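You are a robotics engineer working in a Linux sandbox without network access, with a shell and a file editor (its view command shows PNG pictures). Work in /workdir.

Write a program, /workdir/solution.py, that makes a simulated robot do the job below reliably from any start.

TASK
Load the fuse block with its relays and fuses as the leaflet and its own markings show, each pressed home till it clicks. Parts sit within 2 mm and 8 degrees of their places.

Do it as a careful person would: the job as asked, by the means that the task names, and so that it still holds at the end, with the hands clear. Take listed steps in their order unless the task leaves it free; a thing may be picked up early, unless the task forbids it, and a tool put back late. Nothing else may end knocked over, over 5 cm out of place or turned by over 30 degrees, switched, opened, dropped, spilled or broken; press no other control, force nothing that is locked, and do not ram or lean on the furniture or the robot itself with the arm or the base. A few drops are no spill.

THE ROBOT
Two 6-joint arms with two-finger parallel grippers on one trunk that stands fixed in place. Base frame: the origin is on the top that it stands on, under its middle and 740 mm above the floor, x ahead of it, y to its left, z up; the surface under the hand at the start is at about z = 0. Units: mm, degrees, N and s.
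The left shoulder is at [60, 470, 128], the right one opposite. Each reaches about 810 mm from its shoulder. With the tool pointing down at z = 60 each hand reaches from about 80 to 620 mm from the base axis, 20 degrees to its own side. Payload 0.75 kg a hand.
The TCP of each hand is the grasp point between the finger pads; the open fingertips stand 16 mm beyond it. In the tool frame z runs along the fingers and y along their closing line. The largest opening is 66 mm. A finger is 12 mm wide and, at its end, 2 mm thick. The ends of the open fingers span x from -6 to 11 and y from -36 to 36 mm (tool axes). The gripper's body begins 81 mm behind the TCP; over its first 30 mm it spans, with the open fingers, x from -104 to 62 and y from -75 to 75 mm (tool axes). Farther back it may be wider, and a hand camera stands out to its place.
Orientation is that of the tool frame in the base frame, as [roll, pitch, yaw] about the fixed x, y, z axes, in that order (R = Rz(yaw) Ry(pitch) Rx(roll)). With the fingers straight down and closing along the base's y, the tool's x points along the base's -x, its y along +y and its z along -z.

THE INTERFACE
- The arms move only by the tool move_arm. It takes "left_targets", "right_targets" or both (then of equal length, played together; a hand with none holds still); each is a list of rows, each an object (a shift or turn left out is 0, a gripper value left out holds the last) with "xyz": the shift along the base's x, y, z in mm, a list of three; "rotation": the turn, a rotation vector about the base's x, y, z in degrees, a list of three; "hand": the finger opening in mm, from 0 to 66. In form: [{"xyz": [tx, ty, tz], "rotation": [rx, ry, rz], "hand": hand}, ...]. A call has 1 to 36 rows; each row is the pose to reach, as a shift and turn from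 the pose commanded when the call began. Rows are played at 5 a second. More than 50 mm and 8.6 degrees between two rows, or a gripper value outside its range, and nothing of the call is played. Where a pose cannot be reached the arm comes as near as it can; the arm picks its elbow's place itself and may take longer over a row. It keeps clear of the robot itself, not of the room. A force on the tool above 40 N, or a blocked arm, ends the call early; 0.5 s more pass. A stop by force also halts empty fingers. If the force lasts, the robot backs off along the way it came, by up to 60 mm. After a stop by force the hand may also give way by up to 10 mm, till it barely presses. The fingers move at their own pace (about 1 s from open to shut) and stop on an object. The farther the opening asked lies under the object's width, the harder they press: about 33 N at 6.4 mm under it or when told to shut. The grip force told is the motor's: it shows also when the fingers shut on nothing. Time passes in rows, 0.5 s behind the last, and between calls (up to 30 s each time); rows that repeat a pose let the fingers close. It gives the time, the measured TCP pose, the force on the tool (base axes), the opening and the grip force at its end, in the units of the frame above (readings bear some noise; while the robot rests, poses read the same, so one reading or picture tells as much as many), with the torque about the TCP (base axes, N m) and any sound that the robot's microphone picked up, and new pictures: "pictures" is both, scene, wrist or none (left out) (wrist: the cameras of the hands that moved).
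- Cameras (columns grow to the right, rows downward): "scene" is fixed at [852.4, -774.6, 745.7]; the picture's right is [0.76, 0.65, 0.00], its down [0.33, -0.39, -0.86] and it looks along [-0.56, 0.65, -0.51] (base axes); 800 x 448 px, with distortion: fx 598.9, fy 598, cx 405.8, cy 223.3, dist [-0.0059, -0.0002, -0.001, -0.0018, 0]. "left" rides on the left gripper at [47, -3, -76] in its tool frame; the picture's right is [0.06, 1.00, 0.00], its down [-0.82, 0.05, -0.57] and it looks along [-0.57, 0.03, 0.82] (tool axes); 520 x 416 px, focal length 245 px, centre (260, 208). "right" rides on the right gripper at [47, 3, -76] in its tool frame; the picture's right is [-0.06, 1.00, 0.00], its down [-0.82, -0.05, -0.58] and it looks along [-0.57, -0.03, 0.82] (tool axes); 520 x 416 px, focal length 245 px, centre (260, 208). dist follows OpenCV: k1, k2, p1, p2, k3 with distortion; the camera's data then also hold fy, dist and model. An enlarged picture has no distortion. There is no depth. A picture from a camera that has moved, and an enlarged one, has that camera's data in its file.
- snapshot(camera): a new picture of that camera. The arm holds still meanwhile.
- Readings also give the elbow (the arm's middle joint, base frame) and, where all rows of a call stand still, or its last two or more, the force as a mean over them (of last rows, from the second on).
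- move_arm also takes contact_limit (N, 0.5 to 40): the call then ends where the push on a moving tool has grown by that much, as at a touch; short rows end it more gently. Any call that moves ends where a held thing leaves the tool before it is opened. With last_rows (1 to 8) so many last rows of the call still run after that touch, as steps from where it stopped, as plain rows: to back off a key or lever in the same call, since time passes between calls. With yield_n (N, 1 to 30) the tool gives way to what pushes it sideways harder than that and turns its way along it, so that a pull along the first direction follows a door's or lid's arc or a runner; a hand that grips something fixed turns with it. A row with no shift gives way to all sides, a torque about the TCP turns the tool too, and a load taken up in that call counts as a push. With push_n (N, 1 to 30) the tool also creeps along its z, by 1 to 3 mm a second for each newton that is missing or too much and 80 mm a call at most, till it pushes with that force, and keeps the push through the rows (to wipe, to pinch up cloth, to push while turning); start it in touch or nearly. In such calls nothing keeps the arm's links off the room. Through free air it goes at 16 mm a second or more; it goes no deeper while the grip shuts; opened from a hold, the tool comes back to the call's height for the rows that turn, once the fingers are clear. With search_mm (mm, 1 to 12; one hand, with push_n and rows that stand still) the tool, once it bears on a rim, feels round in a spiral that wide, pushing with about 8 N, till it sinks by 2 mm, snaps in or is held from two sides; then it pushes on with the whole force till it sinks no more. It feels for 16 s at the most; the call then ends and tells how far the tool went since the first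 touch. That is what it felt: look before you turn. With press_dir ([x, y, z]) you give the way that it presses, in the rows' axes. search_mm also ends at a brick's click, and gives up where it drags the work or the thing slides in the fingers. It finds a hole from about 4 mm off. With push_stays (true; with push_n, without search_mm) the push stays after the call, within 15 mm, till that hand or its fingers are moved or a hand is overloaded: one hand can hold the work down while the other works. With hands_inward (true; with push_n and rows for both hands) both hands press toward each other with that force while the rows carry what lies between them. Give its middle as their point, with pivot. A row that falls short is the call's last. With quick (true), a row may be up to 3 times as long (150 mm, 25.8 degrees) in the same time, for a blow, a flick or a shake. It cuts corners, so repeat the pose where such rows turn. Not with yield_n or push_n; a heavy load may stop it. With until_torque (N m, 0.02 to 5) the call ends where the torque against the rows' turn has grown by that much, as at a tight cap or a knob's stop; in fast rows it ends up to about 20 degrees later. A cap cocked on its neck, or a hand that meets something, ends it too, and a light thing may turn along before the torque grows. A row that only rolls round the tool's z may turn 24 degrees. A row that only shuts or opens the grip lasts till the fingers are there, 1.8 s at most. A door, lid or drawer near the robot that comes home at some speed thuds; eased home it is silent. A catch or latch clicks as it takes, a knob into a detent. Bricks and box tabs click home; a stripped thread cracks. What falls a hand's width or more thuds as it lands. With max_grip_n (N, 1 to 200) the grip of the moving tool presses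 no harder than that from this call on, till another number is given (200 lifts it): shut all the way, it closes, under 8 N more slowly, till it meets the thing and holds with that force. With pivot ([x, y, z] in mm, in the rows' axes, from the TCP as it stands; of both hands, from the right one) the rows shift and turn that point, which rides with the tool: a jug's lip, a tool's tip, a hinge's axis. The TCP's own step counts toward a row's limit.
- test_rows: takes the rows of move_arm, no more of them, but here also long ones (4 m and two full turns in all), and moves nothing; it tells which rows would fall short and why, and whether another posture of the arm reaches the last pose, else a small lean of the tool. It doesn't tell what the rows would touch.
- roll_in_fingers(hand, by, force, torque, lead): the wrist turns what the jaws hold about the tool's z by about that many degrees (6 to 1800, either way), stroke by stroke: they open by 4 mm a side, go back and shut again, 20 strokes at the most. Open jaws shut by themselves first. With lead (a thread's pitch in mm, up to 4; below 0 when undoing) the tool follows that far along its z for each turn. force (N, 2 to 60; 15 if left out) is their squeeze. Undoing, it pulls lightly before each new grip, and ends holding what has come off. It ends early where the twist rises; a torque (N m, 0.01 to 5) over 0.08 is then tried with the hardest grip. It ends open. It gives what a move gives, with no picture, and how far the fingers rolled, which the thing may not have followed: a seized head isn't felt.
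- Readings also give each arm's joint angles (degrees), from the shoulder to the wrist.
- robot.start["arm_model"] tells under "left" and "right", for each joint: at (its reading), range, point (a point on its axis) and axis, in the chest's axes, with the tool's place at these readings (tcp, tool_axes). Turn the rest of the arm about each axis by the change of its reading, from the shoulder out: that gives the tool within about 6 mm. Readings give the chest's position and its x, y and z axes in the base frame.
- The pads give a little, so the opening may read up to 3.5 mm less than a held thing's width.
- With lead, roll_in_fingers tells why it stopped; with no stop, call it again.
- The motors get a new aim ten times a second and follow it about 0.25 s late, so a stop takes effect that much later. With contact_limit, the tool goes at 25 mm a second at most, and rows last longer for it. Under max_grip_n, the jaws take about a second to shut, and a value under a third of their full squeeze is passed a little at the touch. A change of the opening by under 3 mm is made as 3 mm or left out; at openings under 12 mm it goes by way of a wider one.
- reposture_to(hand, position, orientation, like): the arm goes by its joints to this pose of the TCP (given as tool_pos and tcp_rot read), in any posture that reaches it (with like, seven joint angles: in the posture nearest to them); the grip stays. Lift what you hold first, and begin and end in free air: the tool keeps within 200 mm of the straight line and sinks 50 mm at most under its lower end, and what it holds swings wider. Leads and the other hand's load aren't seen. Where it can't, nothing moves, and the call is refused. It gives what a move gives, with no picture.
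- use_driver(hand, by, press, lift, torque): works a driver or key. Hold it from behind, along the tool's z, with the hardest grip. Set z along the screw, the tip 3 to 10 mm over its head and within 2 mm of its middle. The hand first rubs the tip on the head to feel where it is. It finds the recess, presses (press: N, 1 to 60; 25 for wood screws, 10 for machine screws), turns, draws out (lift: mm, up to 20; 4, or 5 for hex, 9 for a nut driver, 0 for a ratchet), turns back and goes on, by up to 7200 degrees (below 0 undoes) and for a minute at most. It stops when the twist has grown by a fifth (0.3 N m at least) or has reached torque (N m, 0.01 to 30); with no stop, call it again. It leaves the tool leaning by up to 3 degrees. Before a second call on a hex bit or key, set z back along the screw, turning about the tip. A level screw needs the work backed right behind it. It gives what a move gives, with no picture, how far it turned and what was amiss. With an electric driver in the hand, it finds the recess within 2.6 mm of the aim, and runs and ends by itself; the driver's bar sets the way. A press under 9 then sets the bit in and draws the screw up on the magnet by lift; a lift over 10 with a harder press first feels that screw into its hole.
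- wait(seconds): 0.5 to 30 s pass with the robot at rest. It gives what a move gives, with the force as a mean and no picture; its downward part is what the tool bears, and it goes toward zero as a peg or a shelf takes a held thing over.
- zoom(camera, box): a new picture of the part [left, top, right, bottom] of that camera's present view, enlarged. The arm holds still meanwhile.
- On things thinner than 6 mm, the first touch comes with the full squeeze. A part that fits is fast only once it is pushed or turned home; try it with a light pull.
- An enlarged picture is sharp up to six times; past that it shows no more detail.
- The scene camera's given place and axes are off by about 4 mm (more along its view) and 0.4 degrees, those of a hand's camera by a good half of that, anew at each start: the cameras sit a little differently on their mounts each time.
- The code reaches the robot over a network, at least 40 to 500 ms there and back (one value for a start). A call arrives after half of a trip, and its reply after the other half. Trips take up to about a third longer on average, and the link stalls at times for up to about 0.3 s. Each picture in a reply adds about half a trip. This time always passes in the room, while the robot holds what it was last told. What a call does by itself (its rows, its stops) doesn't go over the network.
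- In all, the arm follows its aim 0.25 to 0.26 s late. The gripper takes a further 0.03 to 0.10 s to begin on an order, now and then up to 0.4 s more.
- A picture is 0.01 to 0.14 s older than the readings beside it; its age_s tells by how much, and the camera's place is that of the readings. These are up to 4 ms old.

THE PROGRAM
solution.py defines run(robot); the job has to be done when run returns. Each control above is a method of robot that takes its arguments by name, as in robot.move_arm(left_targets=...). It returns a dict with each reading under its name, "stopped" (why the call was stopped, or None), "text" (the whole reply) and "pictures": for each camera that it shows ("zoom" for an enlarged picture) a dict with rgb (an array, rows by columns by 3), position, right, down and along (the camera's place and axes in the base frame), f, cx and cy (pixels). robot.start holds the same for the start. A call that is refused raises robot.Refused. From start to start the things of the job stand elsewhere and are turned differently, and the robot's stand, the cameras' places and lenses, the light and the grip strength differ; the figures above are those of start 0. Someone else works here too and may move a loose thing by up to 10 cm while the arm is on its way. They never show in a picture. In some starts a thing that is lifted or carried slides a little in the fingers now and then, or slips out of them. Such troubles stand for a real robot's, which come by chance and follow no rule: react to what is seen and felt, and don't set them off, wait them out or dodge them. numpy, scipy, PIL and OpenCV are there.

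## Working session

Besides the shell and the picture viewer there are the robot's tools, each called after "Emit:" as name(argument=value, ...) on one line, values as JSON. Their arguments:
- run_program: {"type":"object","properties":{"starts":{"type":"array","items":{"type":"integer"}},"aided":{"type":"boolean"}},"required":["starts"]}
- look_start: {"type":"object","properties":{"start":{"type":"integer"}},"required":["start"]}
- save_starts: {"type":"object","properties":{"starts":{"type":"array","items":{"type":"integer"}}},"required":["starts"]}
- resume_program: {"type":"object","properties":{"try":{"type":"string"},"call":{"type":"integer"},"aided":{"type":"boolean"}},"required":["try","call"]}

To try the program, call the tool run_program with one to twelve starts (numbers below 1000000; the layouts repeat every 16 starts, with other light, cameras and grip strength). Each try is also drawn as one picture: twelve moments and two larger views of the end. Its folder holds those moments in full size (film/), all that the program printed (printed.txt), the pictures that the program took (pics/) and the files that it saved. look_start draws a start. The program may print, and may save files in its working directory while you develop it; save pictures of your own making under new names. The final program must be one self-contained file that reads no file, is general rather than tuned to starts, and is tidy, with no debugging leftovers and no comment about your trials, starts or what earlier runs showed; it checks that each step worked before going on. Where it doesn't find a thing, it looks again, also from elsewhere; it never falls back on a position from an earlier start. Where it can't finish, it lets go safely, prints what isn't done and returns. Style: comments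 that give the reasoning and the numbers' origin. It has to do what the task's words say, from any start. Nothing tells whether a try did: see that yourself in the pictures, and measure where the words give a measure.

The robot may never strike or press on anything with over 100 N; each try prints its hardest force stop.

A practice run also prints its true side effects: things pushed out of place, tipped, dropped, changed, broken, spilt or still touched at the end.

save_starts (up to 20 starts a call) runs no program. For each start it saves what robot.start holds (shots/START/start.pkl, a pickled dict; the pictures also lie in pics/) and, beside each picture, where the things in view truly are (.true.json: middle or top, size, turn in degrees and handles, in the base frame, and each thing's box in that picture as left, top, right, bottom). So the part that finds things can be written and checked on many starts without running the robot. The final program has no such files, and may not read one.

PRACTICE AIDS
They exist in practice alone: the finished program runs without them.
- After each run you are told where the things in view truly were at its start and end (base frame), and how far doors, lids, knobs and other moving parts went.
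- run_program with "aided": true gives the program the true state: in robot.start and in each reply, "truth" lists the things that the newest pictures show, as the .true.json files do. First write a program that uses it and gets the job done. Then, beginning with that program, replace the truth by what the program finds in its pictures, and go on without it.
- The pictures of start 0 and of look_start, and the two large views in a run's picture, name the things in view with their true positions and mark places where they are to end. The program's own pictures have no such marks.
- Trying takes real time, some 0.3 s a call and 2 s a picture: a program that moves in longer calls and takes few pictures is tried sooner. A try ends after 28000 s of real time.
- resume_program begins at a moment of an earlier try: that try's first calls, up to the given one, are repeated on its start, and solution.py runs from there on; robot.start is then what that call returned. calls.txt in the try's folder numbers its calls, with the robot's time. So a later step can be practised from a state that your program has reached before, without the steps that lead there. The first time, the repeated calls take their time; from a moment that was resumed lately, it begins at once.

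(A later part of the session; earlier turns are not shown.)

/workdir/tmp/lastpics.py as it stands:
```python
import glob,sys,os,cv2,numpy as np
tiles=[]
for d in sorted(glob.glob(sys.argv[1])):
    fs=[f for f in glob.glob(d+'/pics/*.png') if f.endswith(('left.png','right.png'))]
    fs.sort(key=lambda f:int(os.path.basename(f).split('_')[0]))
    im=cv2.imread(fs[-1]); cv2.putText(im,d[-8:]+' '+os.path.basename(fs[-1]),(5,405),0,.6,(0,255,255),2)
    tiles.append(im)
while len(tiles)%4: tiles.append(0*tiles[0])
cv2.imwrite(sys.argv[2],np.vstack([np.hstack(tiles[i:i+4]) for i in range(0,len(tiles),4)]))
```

Emit:
run_program(starts=[124,125,126,127,128,129,130,131,132,133,134,135])

```text
start 124: the program ran to its end; ended at 777 s after 615 calls; force stops 0; side effects: none; picture: runs/062_start124/film.png
truly, at the start (base frame, mm): black cube relay middle [196.0, 228.0, 22.0], turned -88.0 degrees; grey cube relay middle [246.0, 230.0, 22.0], turned -88.0 degrees; blue cube relay middle [198.0, 174.0, 22.0], turned -88.0 degrees; brown cube relay middle [248.0, 176.0, 22.0], turned -88.0 degrees; white micro relay middle [148.0, 172.0, 22.0], turned -88.0 degrees; green micro relay middle [96.0, 224.0, 22.0], turned -88.0 degrees; black micro relay middle [146.0, 226.0, 22.0], turned -88.0 degrees; red maxi fuse middle [231.0, -271.0, 20.0], turned -88.0 degrees; orange maxi fuse middle [271.0, -269.0, 20.0], turned -88.0 degrees; yellow maxi fuse middle [234.0, -325.0, 20.0], turned -88.0 degrees; blue maxi fuse middle [274.0, -323.0, 20.0], turned -88.0 degrees; pink cartridge fuse middle [152.0, -274.0, 24.0], turned -88.0 degrees; green cartridge fuse middle [191.0, -273.0, 24.0], turned -88.0 degrees; blue cartridge fuse middle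 [112.0, -276.0, 24.0], turned -88.0 degrees; red cartridge fuse middle [194.0, -327.0, 24.0], turned -88.0 degrees; yellow cartridge fuse middle [114.0, -330.0, 24.0], turned -88.0 degrees
truly, at the end (base frame, mm): black cube relay middle [233.0, 45.0, 55.0], turned -88.0 degrees; grey cube relay middle [235.0, -17.0, 55.0], turned -88.0 degrees; blue cube relay middle [238.0, -79.0, 55.0], turned -87.0 degrees; brown cube relay middle [240.0, -140.0, 55.0], turned -88.0 degrees; white micro relay middle [182.0, 46.0, 55.0], turned -88.0 degrees; green micro relay middle [184.0, -2.0, 55.0], turned -88.0 degrees; black micro relay middle [186.0, -50.0, 55.0], turned -88.0 degrees; red maxi fuse middle [187.0, -100.0, 53.0], turned -88.0 degrees; orange maxi fuse middle [189.0, -148.0, 54.0], turned -88.0 degrees; yellow maxi fuse middle [141.0, -150.0, 53.0], turned -88.0 degrees; blue maxi fuse middle [139.0, -101.0, 53.0], turned -88.0 degrees; pink cartridge fuse middle [133.0, 52.0, 48.0], turned -87.0 degrees; green cartridge fuse middle [134.0, 28.0, 48.0], turned -88.0 degrees; blue cartridge fuse middle [135.0, 4.0, 48.0], turned -88.0 degrees; red cartridge fuse middle [136.0, -20.0, 48.0], turned -88.0 degrees; yellow cartridge fuse middle [137.0, -44.0, 48.0], turned -88.0 degrees

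start 125: the program ran to its end; ended at 846 s after 673 calls; force stops 0; side effects: none; picture: runs/062_start125/film.png
truly, at the start (base frame, mm): black cube relay middle [340.0, 159.0, 22.0], turned -88.0 degrees; grey cube relay middle [390.0, 161.0, 22.0], turned -88.0 degrees; blue cube relay middle [342.0, 105.0, 22.0], turned -88.0 degrees; brown cube relay middle [392.0, 107.0, 22.0], turned -88.0 degrees; white micro relay middle [292.0, 103.0, 22.0], turned -88.0 degrees; green micro relay middle [240.0, 156.0, 22.0], turned -88.0 degrees; black micro relay middle [290.0, 157.0, 22.0], turned -88.0 degrees; red maxi fuse middle [373.0, -340.0, 20.0], turned -88.0 degrees; orange maxi fuse middle [413.0, -338.0, 20.0], turned -88.0 degrees; yellow maxi fuse middle [375.0, -394.0, 20.0], turned -88.0 degrees; blue maxi fuse middle [415.0, -392.0, 20.0], turned -88.0 degrees; green cartridge fuse middle [333.0, -341.0, 24.0], turned -88.0 degrees; red cartridge fuse middle [335.0, -395.0, 24.0], turned -88.0 degrees; yellow cartridge fuse middle [255.0, -398.0, 24.0], turned -88.0 degrees; pink cartridge fuse middle [295.0, -397.0, 24.0], turned -88.0 degrees; leaflet middle [586.0, 21.0, 133.0], turned -91.0 degrees
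truly, at the end (base frame, mm): black cube relay middle [375.0, -24.0, 55.0], turned -88.0 degrees; grey cube relay middle [378.0, -86.0, 56.0], turned -88.0 degrees; blue cube relay middle [380.0, -147.0, 55.0], turned -88.0 degrees; brown cube relay middle [382.0, -210.0, 55.0], turned -88.0 degrees; white micro relay middle [324.0, -23.0, 55.0], turned -88.0 degrees; green micro relay middle [326.0, -70.0, 55.0], turned -88.0 degrees; black micro relay middle [328.0, -119.0, 55.0], turned -88.0 degrees; red maxi fuse middle [330.0, -168.0, 53.0], turned -88.0 degrees; orange maxi fuse middle [331.0, -217.0, 53.0], turned -88.0 degrees; yellow maxi fuse middle [283.0, -218.0, 53.0], turned -88.0 degrees; blue maxi fuse middle [282.0, -170.0, 53.0], turned -88.0 degrees; pink cartridge fuse middle [276.0, -16.0, 48.0], turned -88.0 degrees; green cartridge fuse middle [277.0, -40.0, 48.0], turned -88.0 degrees; blue cartridge fuse middle [278.0, -64.0, 48.0], turned -88.0 degrees; red cartridge fuse middle [279.0, -88.0, 48.0], turned -88.0 degrees; yellow cartridge fuse middle [279.0, -113.0, 48.0], turned -88.0 degrees

start 126: the program ran to its end; ended at 954 s after 617 calls; force stops 0; side effects: none; picture: runs/062_start126/film.png
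truly, at the start (base frame, mm): black cube relay middle [225.0, 202.0, 22.0], turned -96.0 degrees; grey cube relay middle [274.0, 197.0, 22.0], turned -96.0 degrees; blue cube relay middle [219.0, 148.0, 22.0], turned -96.0 degrees; brown cube relay middle [269.0, 143.0, 22.0], turned -96.0 degrees; white micro relay middle [169.0, 154.0, 22.0], turned -96.0 degrees; green micro relay middle [125.0, 212.0, 22.0], turned -96.0 degrees; black micro relay middle [175.0, 207.0, 22.0], turned -96.0 degrees; red maxi fuse middle [188.0, -297.0, 20.0], turned -96.0 degrees; orange maxi fuse middle [228.0, -301.0, 20.0], turned -96.0 degrees; yellow maxi fuse middle [183.0, -350.0, 20.0], turned -96.0 degrees; blue maxi fuse middle [222.0, -355.0, 20.0], turned -96.0 degrees; pink cartridge fuse middle [109.0, -288.0, 24.0], turned -96.0 degrees; green cartridge fuse middle [148.0, -293.0, 24.0], turned -96.0 degrees; blue cartridge fuse middle [69.0, -284.0, 24.0], turned -96.0 degrees; red cartridge fuse middle [143.0, -346.0, 24.0], turned -96.0 degrees; yellow cartridge fuse middle [63.0, -338.0, 24.0], turned -96.0 degrees
truly, at the end (base frame, mm): black cube relay middle [235.0, 16.0, 55.0], turned -96.0 degrees; grey cube relay middle [228.0, -46.0, 55.0], turned -96.0 degrees; blue cube relay middle [222.0, -107.0, 55.0], turned -96.0 degrees; brown cube relay middle [215.0, -169.0, 55.0], turned -96.0 degrees; white micro relay middle [184.0, 24.0, 55.0], turned -96.0 degrees; green micro relay middle [179.0, -23.0, 55.0], turned -96.0 degrees; black micro relay middle [174.0, -71.0, 55.0], turned -96.0 degrees; red maxi fuse middle [169.0, -121.0, 53.0], turned -96.0 degrees; orange maxi fuse middle [164.0, -168.0, 53.0], turned -96.0 degrees; yellow maxi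 fuse middle [117.0, -163.0, 53.0], turned -96.0 degrees; blue maxi fuse middle [121.0, -116.0, 53.0], turned -96.0 degrees; pink cartridge fuse middle [125.0, -82.0, 49.0], turned -96.0 degrees; green cartridge fuse middle [135.0, 13.0, 48.0], turned -96.0 degrees; blue cartridge fuse middle [132.0, -11.0, 48.0], turned -96.0 degrees; red cartridge fuse middle [130.0, -34.0, 48.0], turned -96.0 degrees; yellow cartridge fuse middle [127.0, -59.0, 48.0], turned -96.0 degrees

start 127: the program ran to its end; ended at 843 s after 612 calls; force stops 0; side effects: none; picture: runs/062_start127/film.png
truly, at the start (base frame, mm): black cube relay middle [139.0, -254.0, 22.0], turned 93.0 degrees; grey cube relay middle [89.0, -257.0, 22.0], turned 93.0 degrees; blue cube relay middle [136.0, -200.0, 22.0], turned 93.0 degrees; brown cube relay middle [86.0, -203.0, 22.0], turned 93.0 degrees; white micro relay middle [186.0, -197.0, 22.0], turned 93.0 degrees; green micro relay middle [239.0, -248.0, 22.0], turned 93.0 degrees; black micro relay middle [189.0, -251.0, 22.0], turned 93.0 degrees; red maxi fuse middle [94.0, 244.0, 20.0], turned 93.0 degrees; orange maxi fuse middle [54.0, 242.0, 20.0], turned 93.0 degrees; yellow maxi fuse middle [91.0, 298.0, 20.0], turned 93.0 degrees; blue maxi fuse middle [51.0, 296.0, 20.0], turned 93.0 degrees; pink cartridge fuse middle [174.0, 249.0, 24.0], turned 93.0 degrees; green cartridge fuse middle [134.0, 247.0, 24.0], turned 93.0 degrees; blue cartridge fuse middle [214.0, 251.0, 24.0], turned 93.0 degrees; red cartridge fuse middle [131.0, 300.0, 24.0], turned 93.0 degrees; yellow cartridge fuse middle [211.0, 305.0, 24.0], turned 93.0 degrees
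truly, at the end (base frame, mm): black cube relay middle [99.0, -72.0, 55.0], turned 93.0 degrees; grey cube relay middle [95.0, -10.0, 55.0], turned 93.0 degrees; blue cube relay middle [92.0, 52.0, 55.0], turned 94.0 degrees; brown cube relay middle [88.0, 114.0, 55.0], turned 93.0 degrees; white micro relay middle [150.0, -72.0, 55.0], turned 93.0 degrees; green micro relay middle [147.0, -24.0, 55.0], turned 93.0 degrees; black micro relay middle [144.0, 24.0, 55.0], turned 94.0 degrees; red maxi fuse middle [142.0, 74.0, 53.0], turned 93.0 degrees; orange maxi fuse middle [139.0, 121.0, 53.0], turned 93.0 degrees; yellow maxi fuse middle [187.0, 124.0, 53.0], turned 93.0 degrees; blue maxi fuse middle [190.0, 77.0, 53.0], turned 93.0 degrees; pink cartridge fuse middle [199.0, -77.0, 48.0], turned 94.0 degrees; green cartridge fuse middle [197.0, -53.0, 48.0], turned 93.0 degrees; blue cartridge fuse middle [196.0, -29.0, 48.0], turned 93.0 degrees; red cartridge fuse middle [194.0, -5.0, 48.0], turned 94.0 degrees; yellow cartridge fuse middle [193.0, 19.0, 48.0], turned 93.0 degrees

start 128: the program ran to its end; ended at 1388 s after 858 calls; force stops 0; side effects: none; picture: runs/062_start128/film.png
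truly, at the start (base frame, mm): black cube relay middle [127.0, -294.0, 22.0], turned 89.0 degrees; grey cube relay middle [77.0, -292.0, 22.0], turned 89.0 degrees; blue cube relay middle [128.0, -240.0, 22.0], turned 89.0 degrees; brown cube relay middle [78.0, -238.0, 22.0], turned 89.0 degrees; white micro relay middle [178.0, -241.0, 22.0], turned 89.0 degrees; green micro relay middle [227.0, -296.0, 22.0], turned 89.0 degrees; black micro relay middle [177.0, -295.0, 22.0], turned 89.0 degrees; red maxi fuse middle [124.0, 207.0, 20.0], turned 89.0 degrees; orange maxi fuse middle [84.0, 208.0, 20.0], turned 89.0 degrees; yellow maxi fuse middle [125.0, 261.0, 20.0], turned 89.0 degrees; blue maxi fuse middle [85.0, 262.0, 20.0], turned 89.0 degrees; pink cartridge fuse middle [204.0, 205.0, 24.0], turned 89.0 degrees; green cartridge fuse middle [164.0, 206.0, 24.0], turned 89.0 degrees; blue cartridge fuse middle [244.0, 204.0, 24.0], turned 89.0 degrees; red cartridge fuse middle [165.0, 260.0, 24.0], turned 89.0 degrees; yellow cartridge fuse middle [245.0, 258.0, 24.0], turned 89.0 degrees
truly, at the end (base frame, mm): black cube relay middle [102.0, -109.0, 55.0], turned 89.0 degrees; grey cube relay middle [104.0, -47.0, 55.0], turned 89.0 degrees; blue cube relay middle [105.0, 15.0, 55.0], turned 89.0 degrees; brown cube relay middle [107.0, 77.0, 55.0], turned 89.0 degrees; white micro relay middle [153.0, -114.0, 55.0], turned 88.0 degrees; green micro relay middle [154.0, -66.0, 55.0], turned 88.0 degrees; black micro relay middle [156.0, -17.0, 56.0], turned 88.0 degrees; red maxi fuse middle [157.0, 33.0, 53.0], turned 89.0 degrees; orange maxi fuse middle [158.0, 81.0, 53.0], turned 89.0 degrees; yellow maxi fuse middle [206.0, 80.0, 53.0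], turned 89.0 degrees; blue maxi fuse middle [205.0, 32.0, 53.0], turned 89.0 degrees; pink cartridge fuse middle [201.0, -123.0, 48.0], turned 89.0 degrees; green cartridge fuse middle [202.0, -98.0, 48.0], turned 89.0 degrees; blue cartridge fuse middle [202.0, -74.0, 49.0], turned 89.0 degrees; red cartridge fuse middle [203.0, -50.0, 48.0], turned 89.0 degrees; yellow cartridge fuse middle [203.0, -26.0, 48.0], turned 89.0 degrees
pink cartridge fuse 30: it slipped out of the fingers
green cartridge fuse 40: it slipped out of the fingers

start 129: the program ran to its end; ended at 840 s after 607 calls; force stops 0; side effects: none; picture: runs/062_start129/film.png
truly, at the start (base frame, mm): grey cube relay middle [68.0, -257.0, 22.0], turned 87.0 degrees; brown cube relay middle [70.0, -203.0, 22.0], turned 87.0 degrees; white micro relay middle [170.0, -208.0, 22.0], turned 87.0 degrees; green micro relay middle [217.0, -265.0, 22.0], turned 87.0 degrees; black micro relay middle [167.0, -262.0, 22.0], turned 87.0 degrees; red maxi fuse middle [130.0, 241.0, 20.0], turned 87.0 degrees; orange maxi fuse middle [90.0, 243.0, 20.0], turned 87.0 degrees; yellow maxi fuse middle [133.0, 294.0, 20.0], turned 87.0 degrees; blue maxi fuse middle [93.0, 297.0, 20.0], turned 87.0 degrees; pink cartridge fuse middle [210.0, 236.0, 24.0], turned 87.0 degrees; green cartridge fuse middle [170.0, 238.0, 24.0], turned 87.0 degrees; blue cartridge fuse middle [249.0, 234.0, 24.0], turned 87.0 degrees; red cartridge fuse middle [173.0, 292.0, 24.0], turned 87.0 degrees; yellow cartridge fuse middle [252.0, 288.0, 24.0], turned 87.0 degrees; pink cartridge fuse middle [212.0, 290.0, 24.0], turned 87.0 degrees
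truly, at the end (base frame, mm): black cube relay middle [98.0, -74.0, 55.0], turned 87.0 degrees; grey cube relay middle [102.0, -12.0, 55.0], turned 87.0 degrees; blue cube relay middle [105.0, 50.0, 55.0], turned 87.0 degrees; brown cube relay middle [109.0, 112.0, 56.0], turned 87.0 degrees; white micro relay middle [149.0, -80.0, 55.0], turned 87.0 degrees; green micro relay middle [152.0, -32.0, 55.0], turned 87.0 degrees; black micro relay middle [155.0, 16.0, 55.0], turned 87.0 degrees; red maxi fuse middle [157.0, 66.0, 53.0], turned 87.0 degrees; orange maxi fuse middle [160.0, 113.0, 53.0], turned 87.0 degrees; yellow maxi fuse middle [208.0, 111.0, 53.0], turned 87.0 degrees; blue maxi fuse middle [205.0, 63.0, 53.0], turned 87.0 degrees; pink cartridge fuse middle [203.0, 29.0, 48.0], turned 87.0 degrees; green cartridge fuse middle [198.0, -66.0, 48.0], turned 87.0 degrees; blue cartridge fuse middle [199.0, -43.0, 48.0], turned 87.0 degrees; red cartridge fuse middle [201.0, -19.0, 48.0], turned 87.0 degrees; yellow cartridge fuse middle [202.0, 5.0, 48.0], turned 87.0 degrees

start 130: the program ran to its end; ended at 905 s after 621 calls; force stops 0; side effects: none; picture: runs/062_start130/film.png
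truly, at the start (base frame, mm): black cube relay middle [202.0, 227.0, 22.0], turned -89.0 degrees; grey cube relay middle [252.0, 228.0, 22.0], turned -89.0 degrees; blue cube relay middle [203.0, 173.0, 22.0], turned -89.0 degrees; brown cube relay middle [253.0, 174.0, 22.0], turned -89.0 degrees; white micro relay middle [153.0, 172.0, 22.0], turned -89.0 degrees; green micro relay middle [102.0, 226.0, 22.0], turned -89.0 degrees; black micro relay middle [152.0, 226.0, 22.0], turned -89.0 degrees; red maxi fuse middle [224.0, -273.0, 20.0], turned -89.0 degrees; orange maxi fuse middle [264.0, -272.0, 20.0], turned -89.0 degrees; yellow maxi fuse middle [225.0, -327.0, 20.0], turned -89.0 degrees; blue maxi fuse middle [265.0, -326.0, 20.0], turned -89.0 degrees; pink cartridge fuse middle [144.0, -274.0, 24.0], turned -89.0 degrees; green cartridge fuse middle [184.0, -273.0, 24.0], turned -89.0 degrees; blue cartridge fuse middle [104.0, -274.0, 24.0], turned -89.0 degrees; red cartridge fuse middle [185.0, -327.0, 24.0], turned -89.0 degrees; yellow cartridge fuse middle [105.0, -328.0, 24.0], turned -89.0 degrees
truly, at the end (base frame, mm): black cube relay middle [234.0, 43.0, 55.0], turned -89.0 degrees; grey cube relay middle [235.0, -19.0, 55.0], turned -89.0 degrees; blue cube relay middle [235.0, -80.0, 55.0], turned -89.0 degrees; brown cube relay middle [236.0, -142.0, 55.0], turned -89.0 degrees; white micro relay middle [183.0, 46.0, 55.0], turned -89.0 degrees; green micro relay middle [183.0, -2.0, 55.0], turned -89.0 degrees; black micro relay middle [184.0, -50.0, 56.0], turned -89.0 degrees; red maxi fuse middle [185.0, -100.0, 53.0], turned -89.0 degrees; orange maxi fuse middle [185.0, -148.0, 53.0], turned -89.0 degrees; yellow maxi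 fuse middle [137.0, -149.0, 53.0], turned -89.0 degrees; blue maxi fuse middle [137.0, -101.0, 53.0], turned -89.0 degrees; pink cartridge fuse middle [134.0, 53.0, 48.0], turned -90.0 degrees; green cartridge fuse middle [135.0, 29.0, 48.0], turned -89.0 degrees; blue cartridge fuse middle [135.0, 5.0, 48.0], turned -90.0 degrees; red cartridge fuse middle [135.0, -19.0, 48.0], turned -89.0 degrees; yellow cartridge fuse middle [136.0, -43.0, 48.0], turned -90.0 degrees

start 131: the program ran to its end; ended at 1063 s after 635 calls; force stops 0; side effects: none; picture: runs/062_start131/film.png
truly, at the start (base frame, mm): black cube relay middle [113.0, -300.0, 22.0], turned 85.0 degrees; grey cube relay middle [63.0, -296.0, 22.0], turned 85.0 degrees; blue cube relay middle [117.0, -247.0, 22.0], turned 85.0 degrees; brown cube relay middle [67.0, -242.0, 22.0], turned 85.0 degrees; white micro relay middle [167.0, -251.0, 22.0], turned 85.0 degrees; green micro relay middle [212.0, -309.0, 22.0], turned 85.0 degrees; black micro relay middle [162.0, -305.0, 22.0], turned 85.0 degrees; red maxi fuse middle [139.0, 199.0, 20.0], turned 85.0 degrees; orange maxi fuse middle [99.0, 202.0, 20.0], turned 85.0 degrees; yellow maxi fuse middle [143.0, 253.0, 20.0], turned 85.0 degrees; blue maxi fuse middle [103.0, 256.0, 20.0], turned 85.0 degrees; pink cartridge fuse middle [218.0, 193.0, 24.0], turned 85.0 degrees; green cartridge fuse middle [179.0, 196.0, 24.0], turned 85.0 degrees; blue cartridge fuse middle [258.0, 189.0, 24.0], turned 85.0 degrees; red cartridge fuse middle [183.0, 250.0, 24.0], turned 85.0 degrees; yellow cartridge fuse middle [263.0, 243.0, 24.0], turned 85.0 degrees
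truly, at the end (base frame, mm): black cube relay middle [99.0, -115.0, 55.0], turned 85.0 degrees; grey cube relay middle [104.0, -53.0, 55.0], turned 85.0 degrees; blue cube relay middle [109.0, 9.0, 55.0], turned 85.0 degrees; brown cube relay middle [114.0, 71.0, 55.0], turned 85.0 degrees; white micro relay middle [149.0, -122.0, 55.0], turned 86.0 degrees; green micro relay middle [153.0, -74.0, 55.0], turned 85.0 degrees; black micro relay middle [157.0, -26.0, 55.0], turned 85.0 degrees; red maxi fuse middle [161.0, 23.0, 53.0], turned 85.0 degrees; orange maxi fuse middle [165.0, 71.0, 53.0], turned 85.0 degrees; yellow maxi fuse middle [213.0, 67.0, 53.0], turned 85.0 degrees; blue maxi fuse middle [209.0, 20.0, 53.0], turned 85.0 degrees; pink cartridge fuse middle [206.0, -14.0, 48.0], turned 85.0 degrees; green cartridge fuse middle [199.0, -110.0, 48.0], turned 85.0 degrees; blue cartridge fuse middle [200.0, -86.0, 48.0], turned 86.0 degrees; red cartridge fuse middle [202.0, -62.0, 48.0], turned 85.0 degrees; yellow cartridge fuse middle [205.0, -38.0, 48.0], turned 85.0 degrees

start 132: the program ran to its end; ended at 967 s after 607 calls; force stops 0; side effects: none; picture: runs/062_start132/film.png
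truly, at the start (base frame, mm): black cube relay middle [205.0, 229.0, 22.0], turned -83.0 degrees; grey cube relay middle [255.0, 234.0, 22.0], turned -83.0 degrees; blue cube relay middle [211.0, 175.0, 22.0], turned -83.0 degrees; brown cube relay middle [261.0, 181.0, 22.0], turned -83.0 degrees; white micro relay middle [162.0, 169.0, 22.0], turned -83.0 degrees; green micro relay middle [106.0, 217.0, 22.0], turned -83.0 degrees; black micro relay middle [155.0, 223.0, 22.0], turned -83.0 degrees; red maxi fuse middle [277.0, -267.0, 20.0], turned -83.0 degrees; orange maxi fuse middle [317.0, -262.0, 20.0], turned -83.0 degrees; yellow maxi fuse middle [283.0, -320.0, 20.0], turned -83.0 degrees; blue maxi fuse middle [323.0, -316.0, 20.0], turned -83.0 degrees; pink cartridge fuse middle [197.0, -276.0, 24.0], turned -83.0 degrees; green cartridge fuse middle [237.0, -271.0, 24.0], turned -83.0 degrees; blue cartridge fuse middle [158.0, -280.0, 24.0], turned -83.0 degrees; red cartridge fuse middle [243.0, -325.0, 24.0], turned -83.0 degrees; yellow cartridge fuse middle [164.0, -334.0, 24.0], turned -83.0 degrees
truly, at the end (base frame, mm): black cube relay middle [255.0, 49.0, 55.0], turned -83.0 degrees; grey cube relay middle [262.0, -12.0, 55.0], turned -83.0 degrees; blue cube relay middle [269.0, -74.0, 55.0], turned -83.0 degrees; brown cube relay middle [276.0, -136.0, 55.0], turned -84.0 degrees; white micro relay middle [204.0, 46.0, 55.0], turned -83.0 degrees; green micro relay middle [209.0, -1.0, 55.0], turned -84.0 degrees; black micro relay middle [215.0, -49.0, 55.0], turned -83.0 degrees; red maxi fuse middle [220.0, -99.0, 53.0], turned -83.0 degrees; orange maxi fuse middle [226.0, -147.0, 53.0], turned -83.0 degrees; yellow maxi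 fuse middle [178.0, -152.0, 54.0], turned -83.0 degrees; blue maxi fuse middle [173.0, -104.0, 53.0], turned -83.0 degrees; pink cartridge fuse middle [169.0, -70.0, 48.0], turned -83.0 degrees; green cartridge fuse middle [158.0, 25.0, 48.0], turned -83.0 degrees; blue cartridge fuse middle [161.0, 1.0, 48.0], turned -84.0 degrees; red cartridge fuse middle [163.0, -23.0, 48.0], turned -84.0 degrees; yellow cartridge fuse middle [166.0, -47.0, 48.0], turned -84.0 degrees

start 133: the program ran to its end; ended at 1114 s after 643 calls; force stops 0; side effects: none; picture: runs/062_start133/film.png
truly, at the start (base frame, mm): black cube relay middle [378.0, 118.0, 22.0], turned -97.0 degrees; grey cube relay middle [428.0, 112.0, 22.0], turned -97.0 degrees; blue cube relay middle [372.0, 64.0, 22.0], turned -97.0 degrees; brown cube relay middle [422.0, 59.0, 22.0], turned -97.0 degrees; white micro relay middle [323.0, 70.0, 22.0], turned -97.0 degrees; green micro relay middle [279.0, 130.0, 22.0], turned -97.0 degrees; black micro relay middle [329.0, 124.0, 22.0], turned -97.0 degrees; red maxi fuse middle [336.0, -380.0, 20.0], turned -97.0 degrees; orange maxi fuse middle [375.0, -385.0, 20.0], turned -97.0 degrees; yellow maxi fuse middle [329.0, -434.0, 20.0], turned -97.0 degrees; blue maxi fuse middle [369.0, -439.0, 20.0], turned -97.0 degrees; pink cartridge fuse middle [256.0, -371.0, 24.0], turned -97.0 degrees; green cartridge fuse middle [296.0, -376.0, 24.0], turned -97.0 degrees; blue cartridge fuse middle [217.0, -367.0, 24.0], turned -97.0 degrees; red cartridge fuse middle [290.0, -429.0, 24.0], turned -97.0 degrees; yellow cartridge fuse middle [210.0, -420.0, 24.0], turned -97.0 degrees
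truly, at the end (base frame, mm): black cube relay middle [386.0, -68.0, 55.0], turned -97.0 degrees; grey cube relay middle [379.0, -130.0, 55.0], turned -97.0 degrees; blue cube relay middle [372.0, -191.0, 55.0], turned -96.0 degrees; brown cube relay middle [365.0, -253.0, 55.0], turned -96.0 degrees; white micro relay middle [336.0, -59.0, 55.0], turned -97.0 degrees; green micro relay middle [330.0, -107.0, 55.0], turned -96.0 degrees; black micro relay middle [325.0, -155.0, 55.0], turned -96.0 degrees; red maxi fuse middle [319.0, -204.0, 54.0], turned -97.0 degrees; orange maxi fuse middle [313.0, -252.0, 53.0], turned -97.0 degrees; yellow maxi fuse middle [266.0, -246.0, 53.0], turned -97.0 degrees; blue maxi fuse middle [271.0, -198.0, 53.0], turned -97.0 degrees; pink cartridge fuse middle [275.0, -165.0, 48.0], turned -96.0 degrees; green cartridge fuse middle [286.0, -70.0, 48.0], turned -97.0 degrees; blue cartridge fuse middle [283.0, -93.0, 48.0], turned -97.0 degrees; red cartridge fuse middle [281.0, -117.0, 48.0], turned -97.0 degrees; yellow cartridge fuse middle [278.0, -141.0, 48.0], turned -97.0 degrees

start 134: the program ran to its end; ended at 899 s after 636 calls; force stops 0; side effects: none; picture: runs/062_start134/film.png
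truly, at the start (base frame, mm): black cube relay middle [381.0, 128.0, 22.0], turned -95.0 degrees; grey cube relay middle [431.0, 124.0, 22.0], turned -95.0 degrees; blue cube relay middle [377.0, 74.0, 22.0], turned -95.0 degrees; brown cube relay middle [426.0, 70.0, 22.0], turned -95.0 degrees; white micro relay middle [327.0, 78.0, 22.0], turned -95.0 degrees; green micro relay middle [282.0, 136.0, 22.0], turned -95.0 degrees; black micro relay middle [331.0, 132.0, 22.0], turned -95.0 degrees; red maxi fuse middle [354.0, -372.0, 20.0], turned -95.0 degrees; orange maxi fuse middle [394.0, -375.0, 20.0], turned -95.0 degrees; yellow maxi fuse middle [349.0, -425.0, 20.0], turned -95.0 degrees; blue maxi fuse middle [389.0, -429.0, 20.0], turned -95.0 degrees; pink cartridge fuse middle [274.0, -365.0, 24.0], turned -95.0 degrees; green cartridge fuse middle [314.0, -368.0, 24.0], turned -95.0 degrees; blue cartridge fuse middle [234.0, -361.0, 24.0], turned -95.0 degrees; red cartridge fuse middle [309.0, -422.0, 24.0], turned -95.0 degrees; yellow cartridge fuse middle [230.0, -415.0, 24.0], turned -95.0 degrees
truly, at the end (base frame, mm): black cube relay middle [395.0, -58.0, 55.0], turned -95.0 degrees; grey cube relay middle [389.0, -120.0, 55.0], turned -95.0 degrees; blue cube relay middle [384.0, -181.0, 55.0], turned -94.0 degrees; brown cube relay middle [379.0, -243.0, 55.0], turned -95.0 degrees; white micro relay middle [344.0, -50.0, 55.0], turned -95.0 degrees; green micro relay middle [340.0, -99.0, 55.0], turned -95.0 degrees; black micro relay middle [336.0, -146.0, 55.0], turned -95.0 degrees; red maxi fuse middle [332.0, -196.0, 53.0], turned -95.0 degrees; orange maxi fuse middle [327.0, -244.0, 53.0], turned -95.0 degrees; yellow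 maxi fuse middle [280.0, -240.0, 53.0], turned -95.0 degrees; blue maxi fuse middle [284.0, -192.0, 53.0], turned -95.0 degrees; pink cartridge fuse middle [287.0, -158.0, 48.0], turned -95.0 degrees; green cartridge fuse middle [295.0, -62.0, 48.0], turned -95.0 degrees; blue cartridge fuse middle [293.0, -86.0, 48.0], turned -95.0 degrees; red cartridge fuse middle [291.0, -110.0, 48.0], turned -94.0 degrees; yellow cartridge fuse middle [289.0, -134.0, 48.0], turned -95.0 degrees
green micro relay FOG: it is not where it was seen

start 135: the program ran to its end; ended at 861 s after 670 calls; force stops 0; side effects: none; picture: runs/062_start135/film.png
truly, at the start (base frame, mm): black cube relay middle [365.0, 158.0, 22.0], turned -92.0 degrees; grey cube relay middle [415.0, 156.0, 22.0], turned -92.0 degrees; blue cube relay middle [363.0, 104.0, 22.0], turned -92.0 degrees; brown cube relay middle [413.0, 102.0, 22.0], turned -92.0 degrees; white micro relay middle [313.0, 105.0, 22.0], turned -92.0 degrees; green micro relay middle [265.0, 160.0, 22.0], turned -92.0 degrees; black micro relay middle [315.0, 159.0, 22.0], turned -92.0 degrees; red maxi fuse middle [366.0, -343.0, 20.0], turned -92.0 degrees; orange maxi fuse middle [406.0, -344.0, 20.0], turned -92.0 degrees; yellow maxi fuse middle [364.0, -397.0, 20.0], turned -92.0 degrees; blue maxi fuse middle [404.0, -398.0, 20.0], turned -92.0 degrees; pink cartridge fuse middle [286.0, -340.0, 24.0], turned -92.0 degrees; green cartridge fuse middle [326.0, -341.0, 24.0], turned -92.0 degrees; blue cartridge fuse middle [246.0, -339.0, 24.0], turned -92.0 degrees; red cartridge fuse middle [324.0, -395.0, 24.0], turned -92.0 degrees; yellow cartridge fuse middle [244.0, -393.0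, 24.0], turned -92.0 degrees
truly, at the end (base frame, mm): black cube relay middle [389.0, -27.0, 55.0], turned -91.0 degrees; grey cube relay middle [387.0, -89.0, 55.0], turned -91.0 degrees; blue cube relay middle [385.0, -151.0, 56.0], turned -92.0 degrees; brown cube relay middle [383.0, -213.0, 55.0], turned -91.0 degrees; white micro relay middle [337.0, -23.0, 55.0], turned -91.0 degrees; green micro relay middle [336.0, -71.0, 55.0], turned -92.0 degrees; black micro relay middle [335.0, -119.0, 55.0], turned -91.0 degrees; red maxi fuse middle [334.0, -169.0, 53.0], turned -92.0 degrees; orange maxi fuse middle [332.0, -216.0, 53.0], turned -92.0 degrees; yellow maxi fuse middle [284.0, -216.0, 53.0], turned -92.0 degrees; blue maxi fuse middle [286.0, -167.0, 53.0], turned -92.0 degrees; pink cartridge fuse middle [290.0, -13.0, 48.0], turned -92.0 degrees; green cartridge fuse middle [289.0, -37.0, 48.0], turned -91.0 degrees; blue cartridge fuse middle [289.0, -61.0, 48.0], turned -92.0 degrees; red cartridge fuse middle [288.0, -85.0, 48.0], turned -91.0 degrees; yellow cartridge fuse middle [287.0, -109.0, 48.0], turned -91.0 degrees
```

```bash
cd /workdir && cmp solution.py final_v12.py && echo same && wc solution.py && ls && ls runs | tail -20 && python tmp/lastpics.py 'runs/062_*' tmp/last062.png
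```

```text
same
 1711 12150 89456 solution.py
__pycache__
build.py
dev
final_v10.py
final_v11.py
final_v12.py
final_v7.py
pics
runs
shots
solution.py
src
src_v1
src_v10
src_v11
src_v12
src_v2
src_v3
src_v4
src_v5
src_v6
src_v7
src_v8
src_v9
start0
tmp
061_start204
061_start210
061_start220
061_start244
061_start251
061_start257
061_start259
061_start97
062_start124
062_start125
062_start126
062_start127
062_start128
062_start129
062_start130
062_start131
062_start132
062_start133
062_start134
062_start135
```

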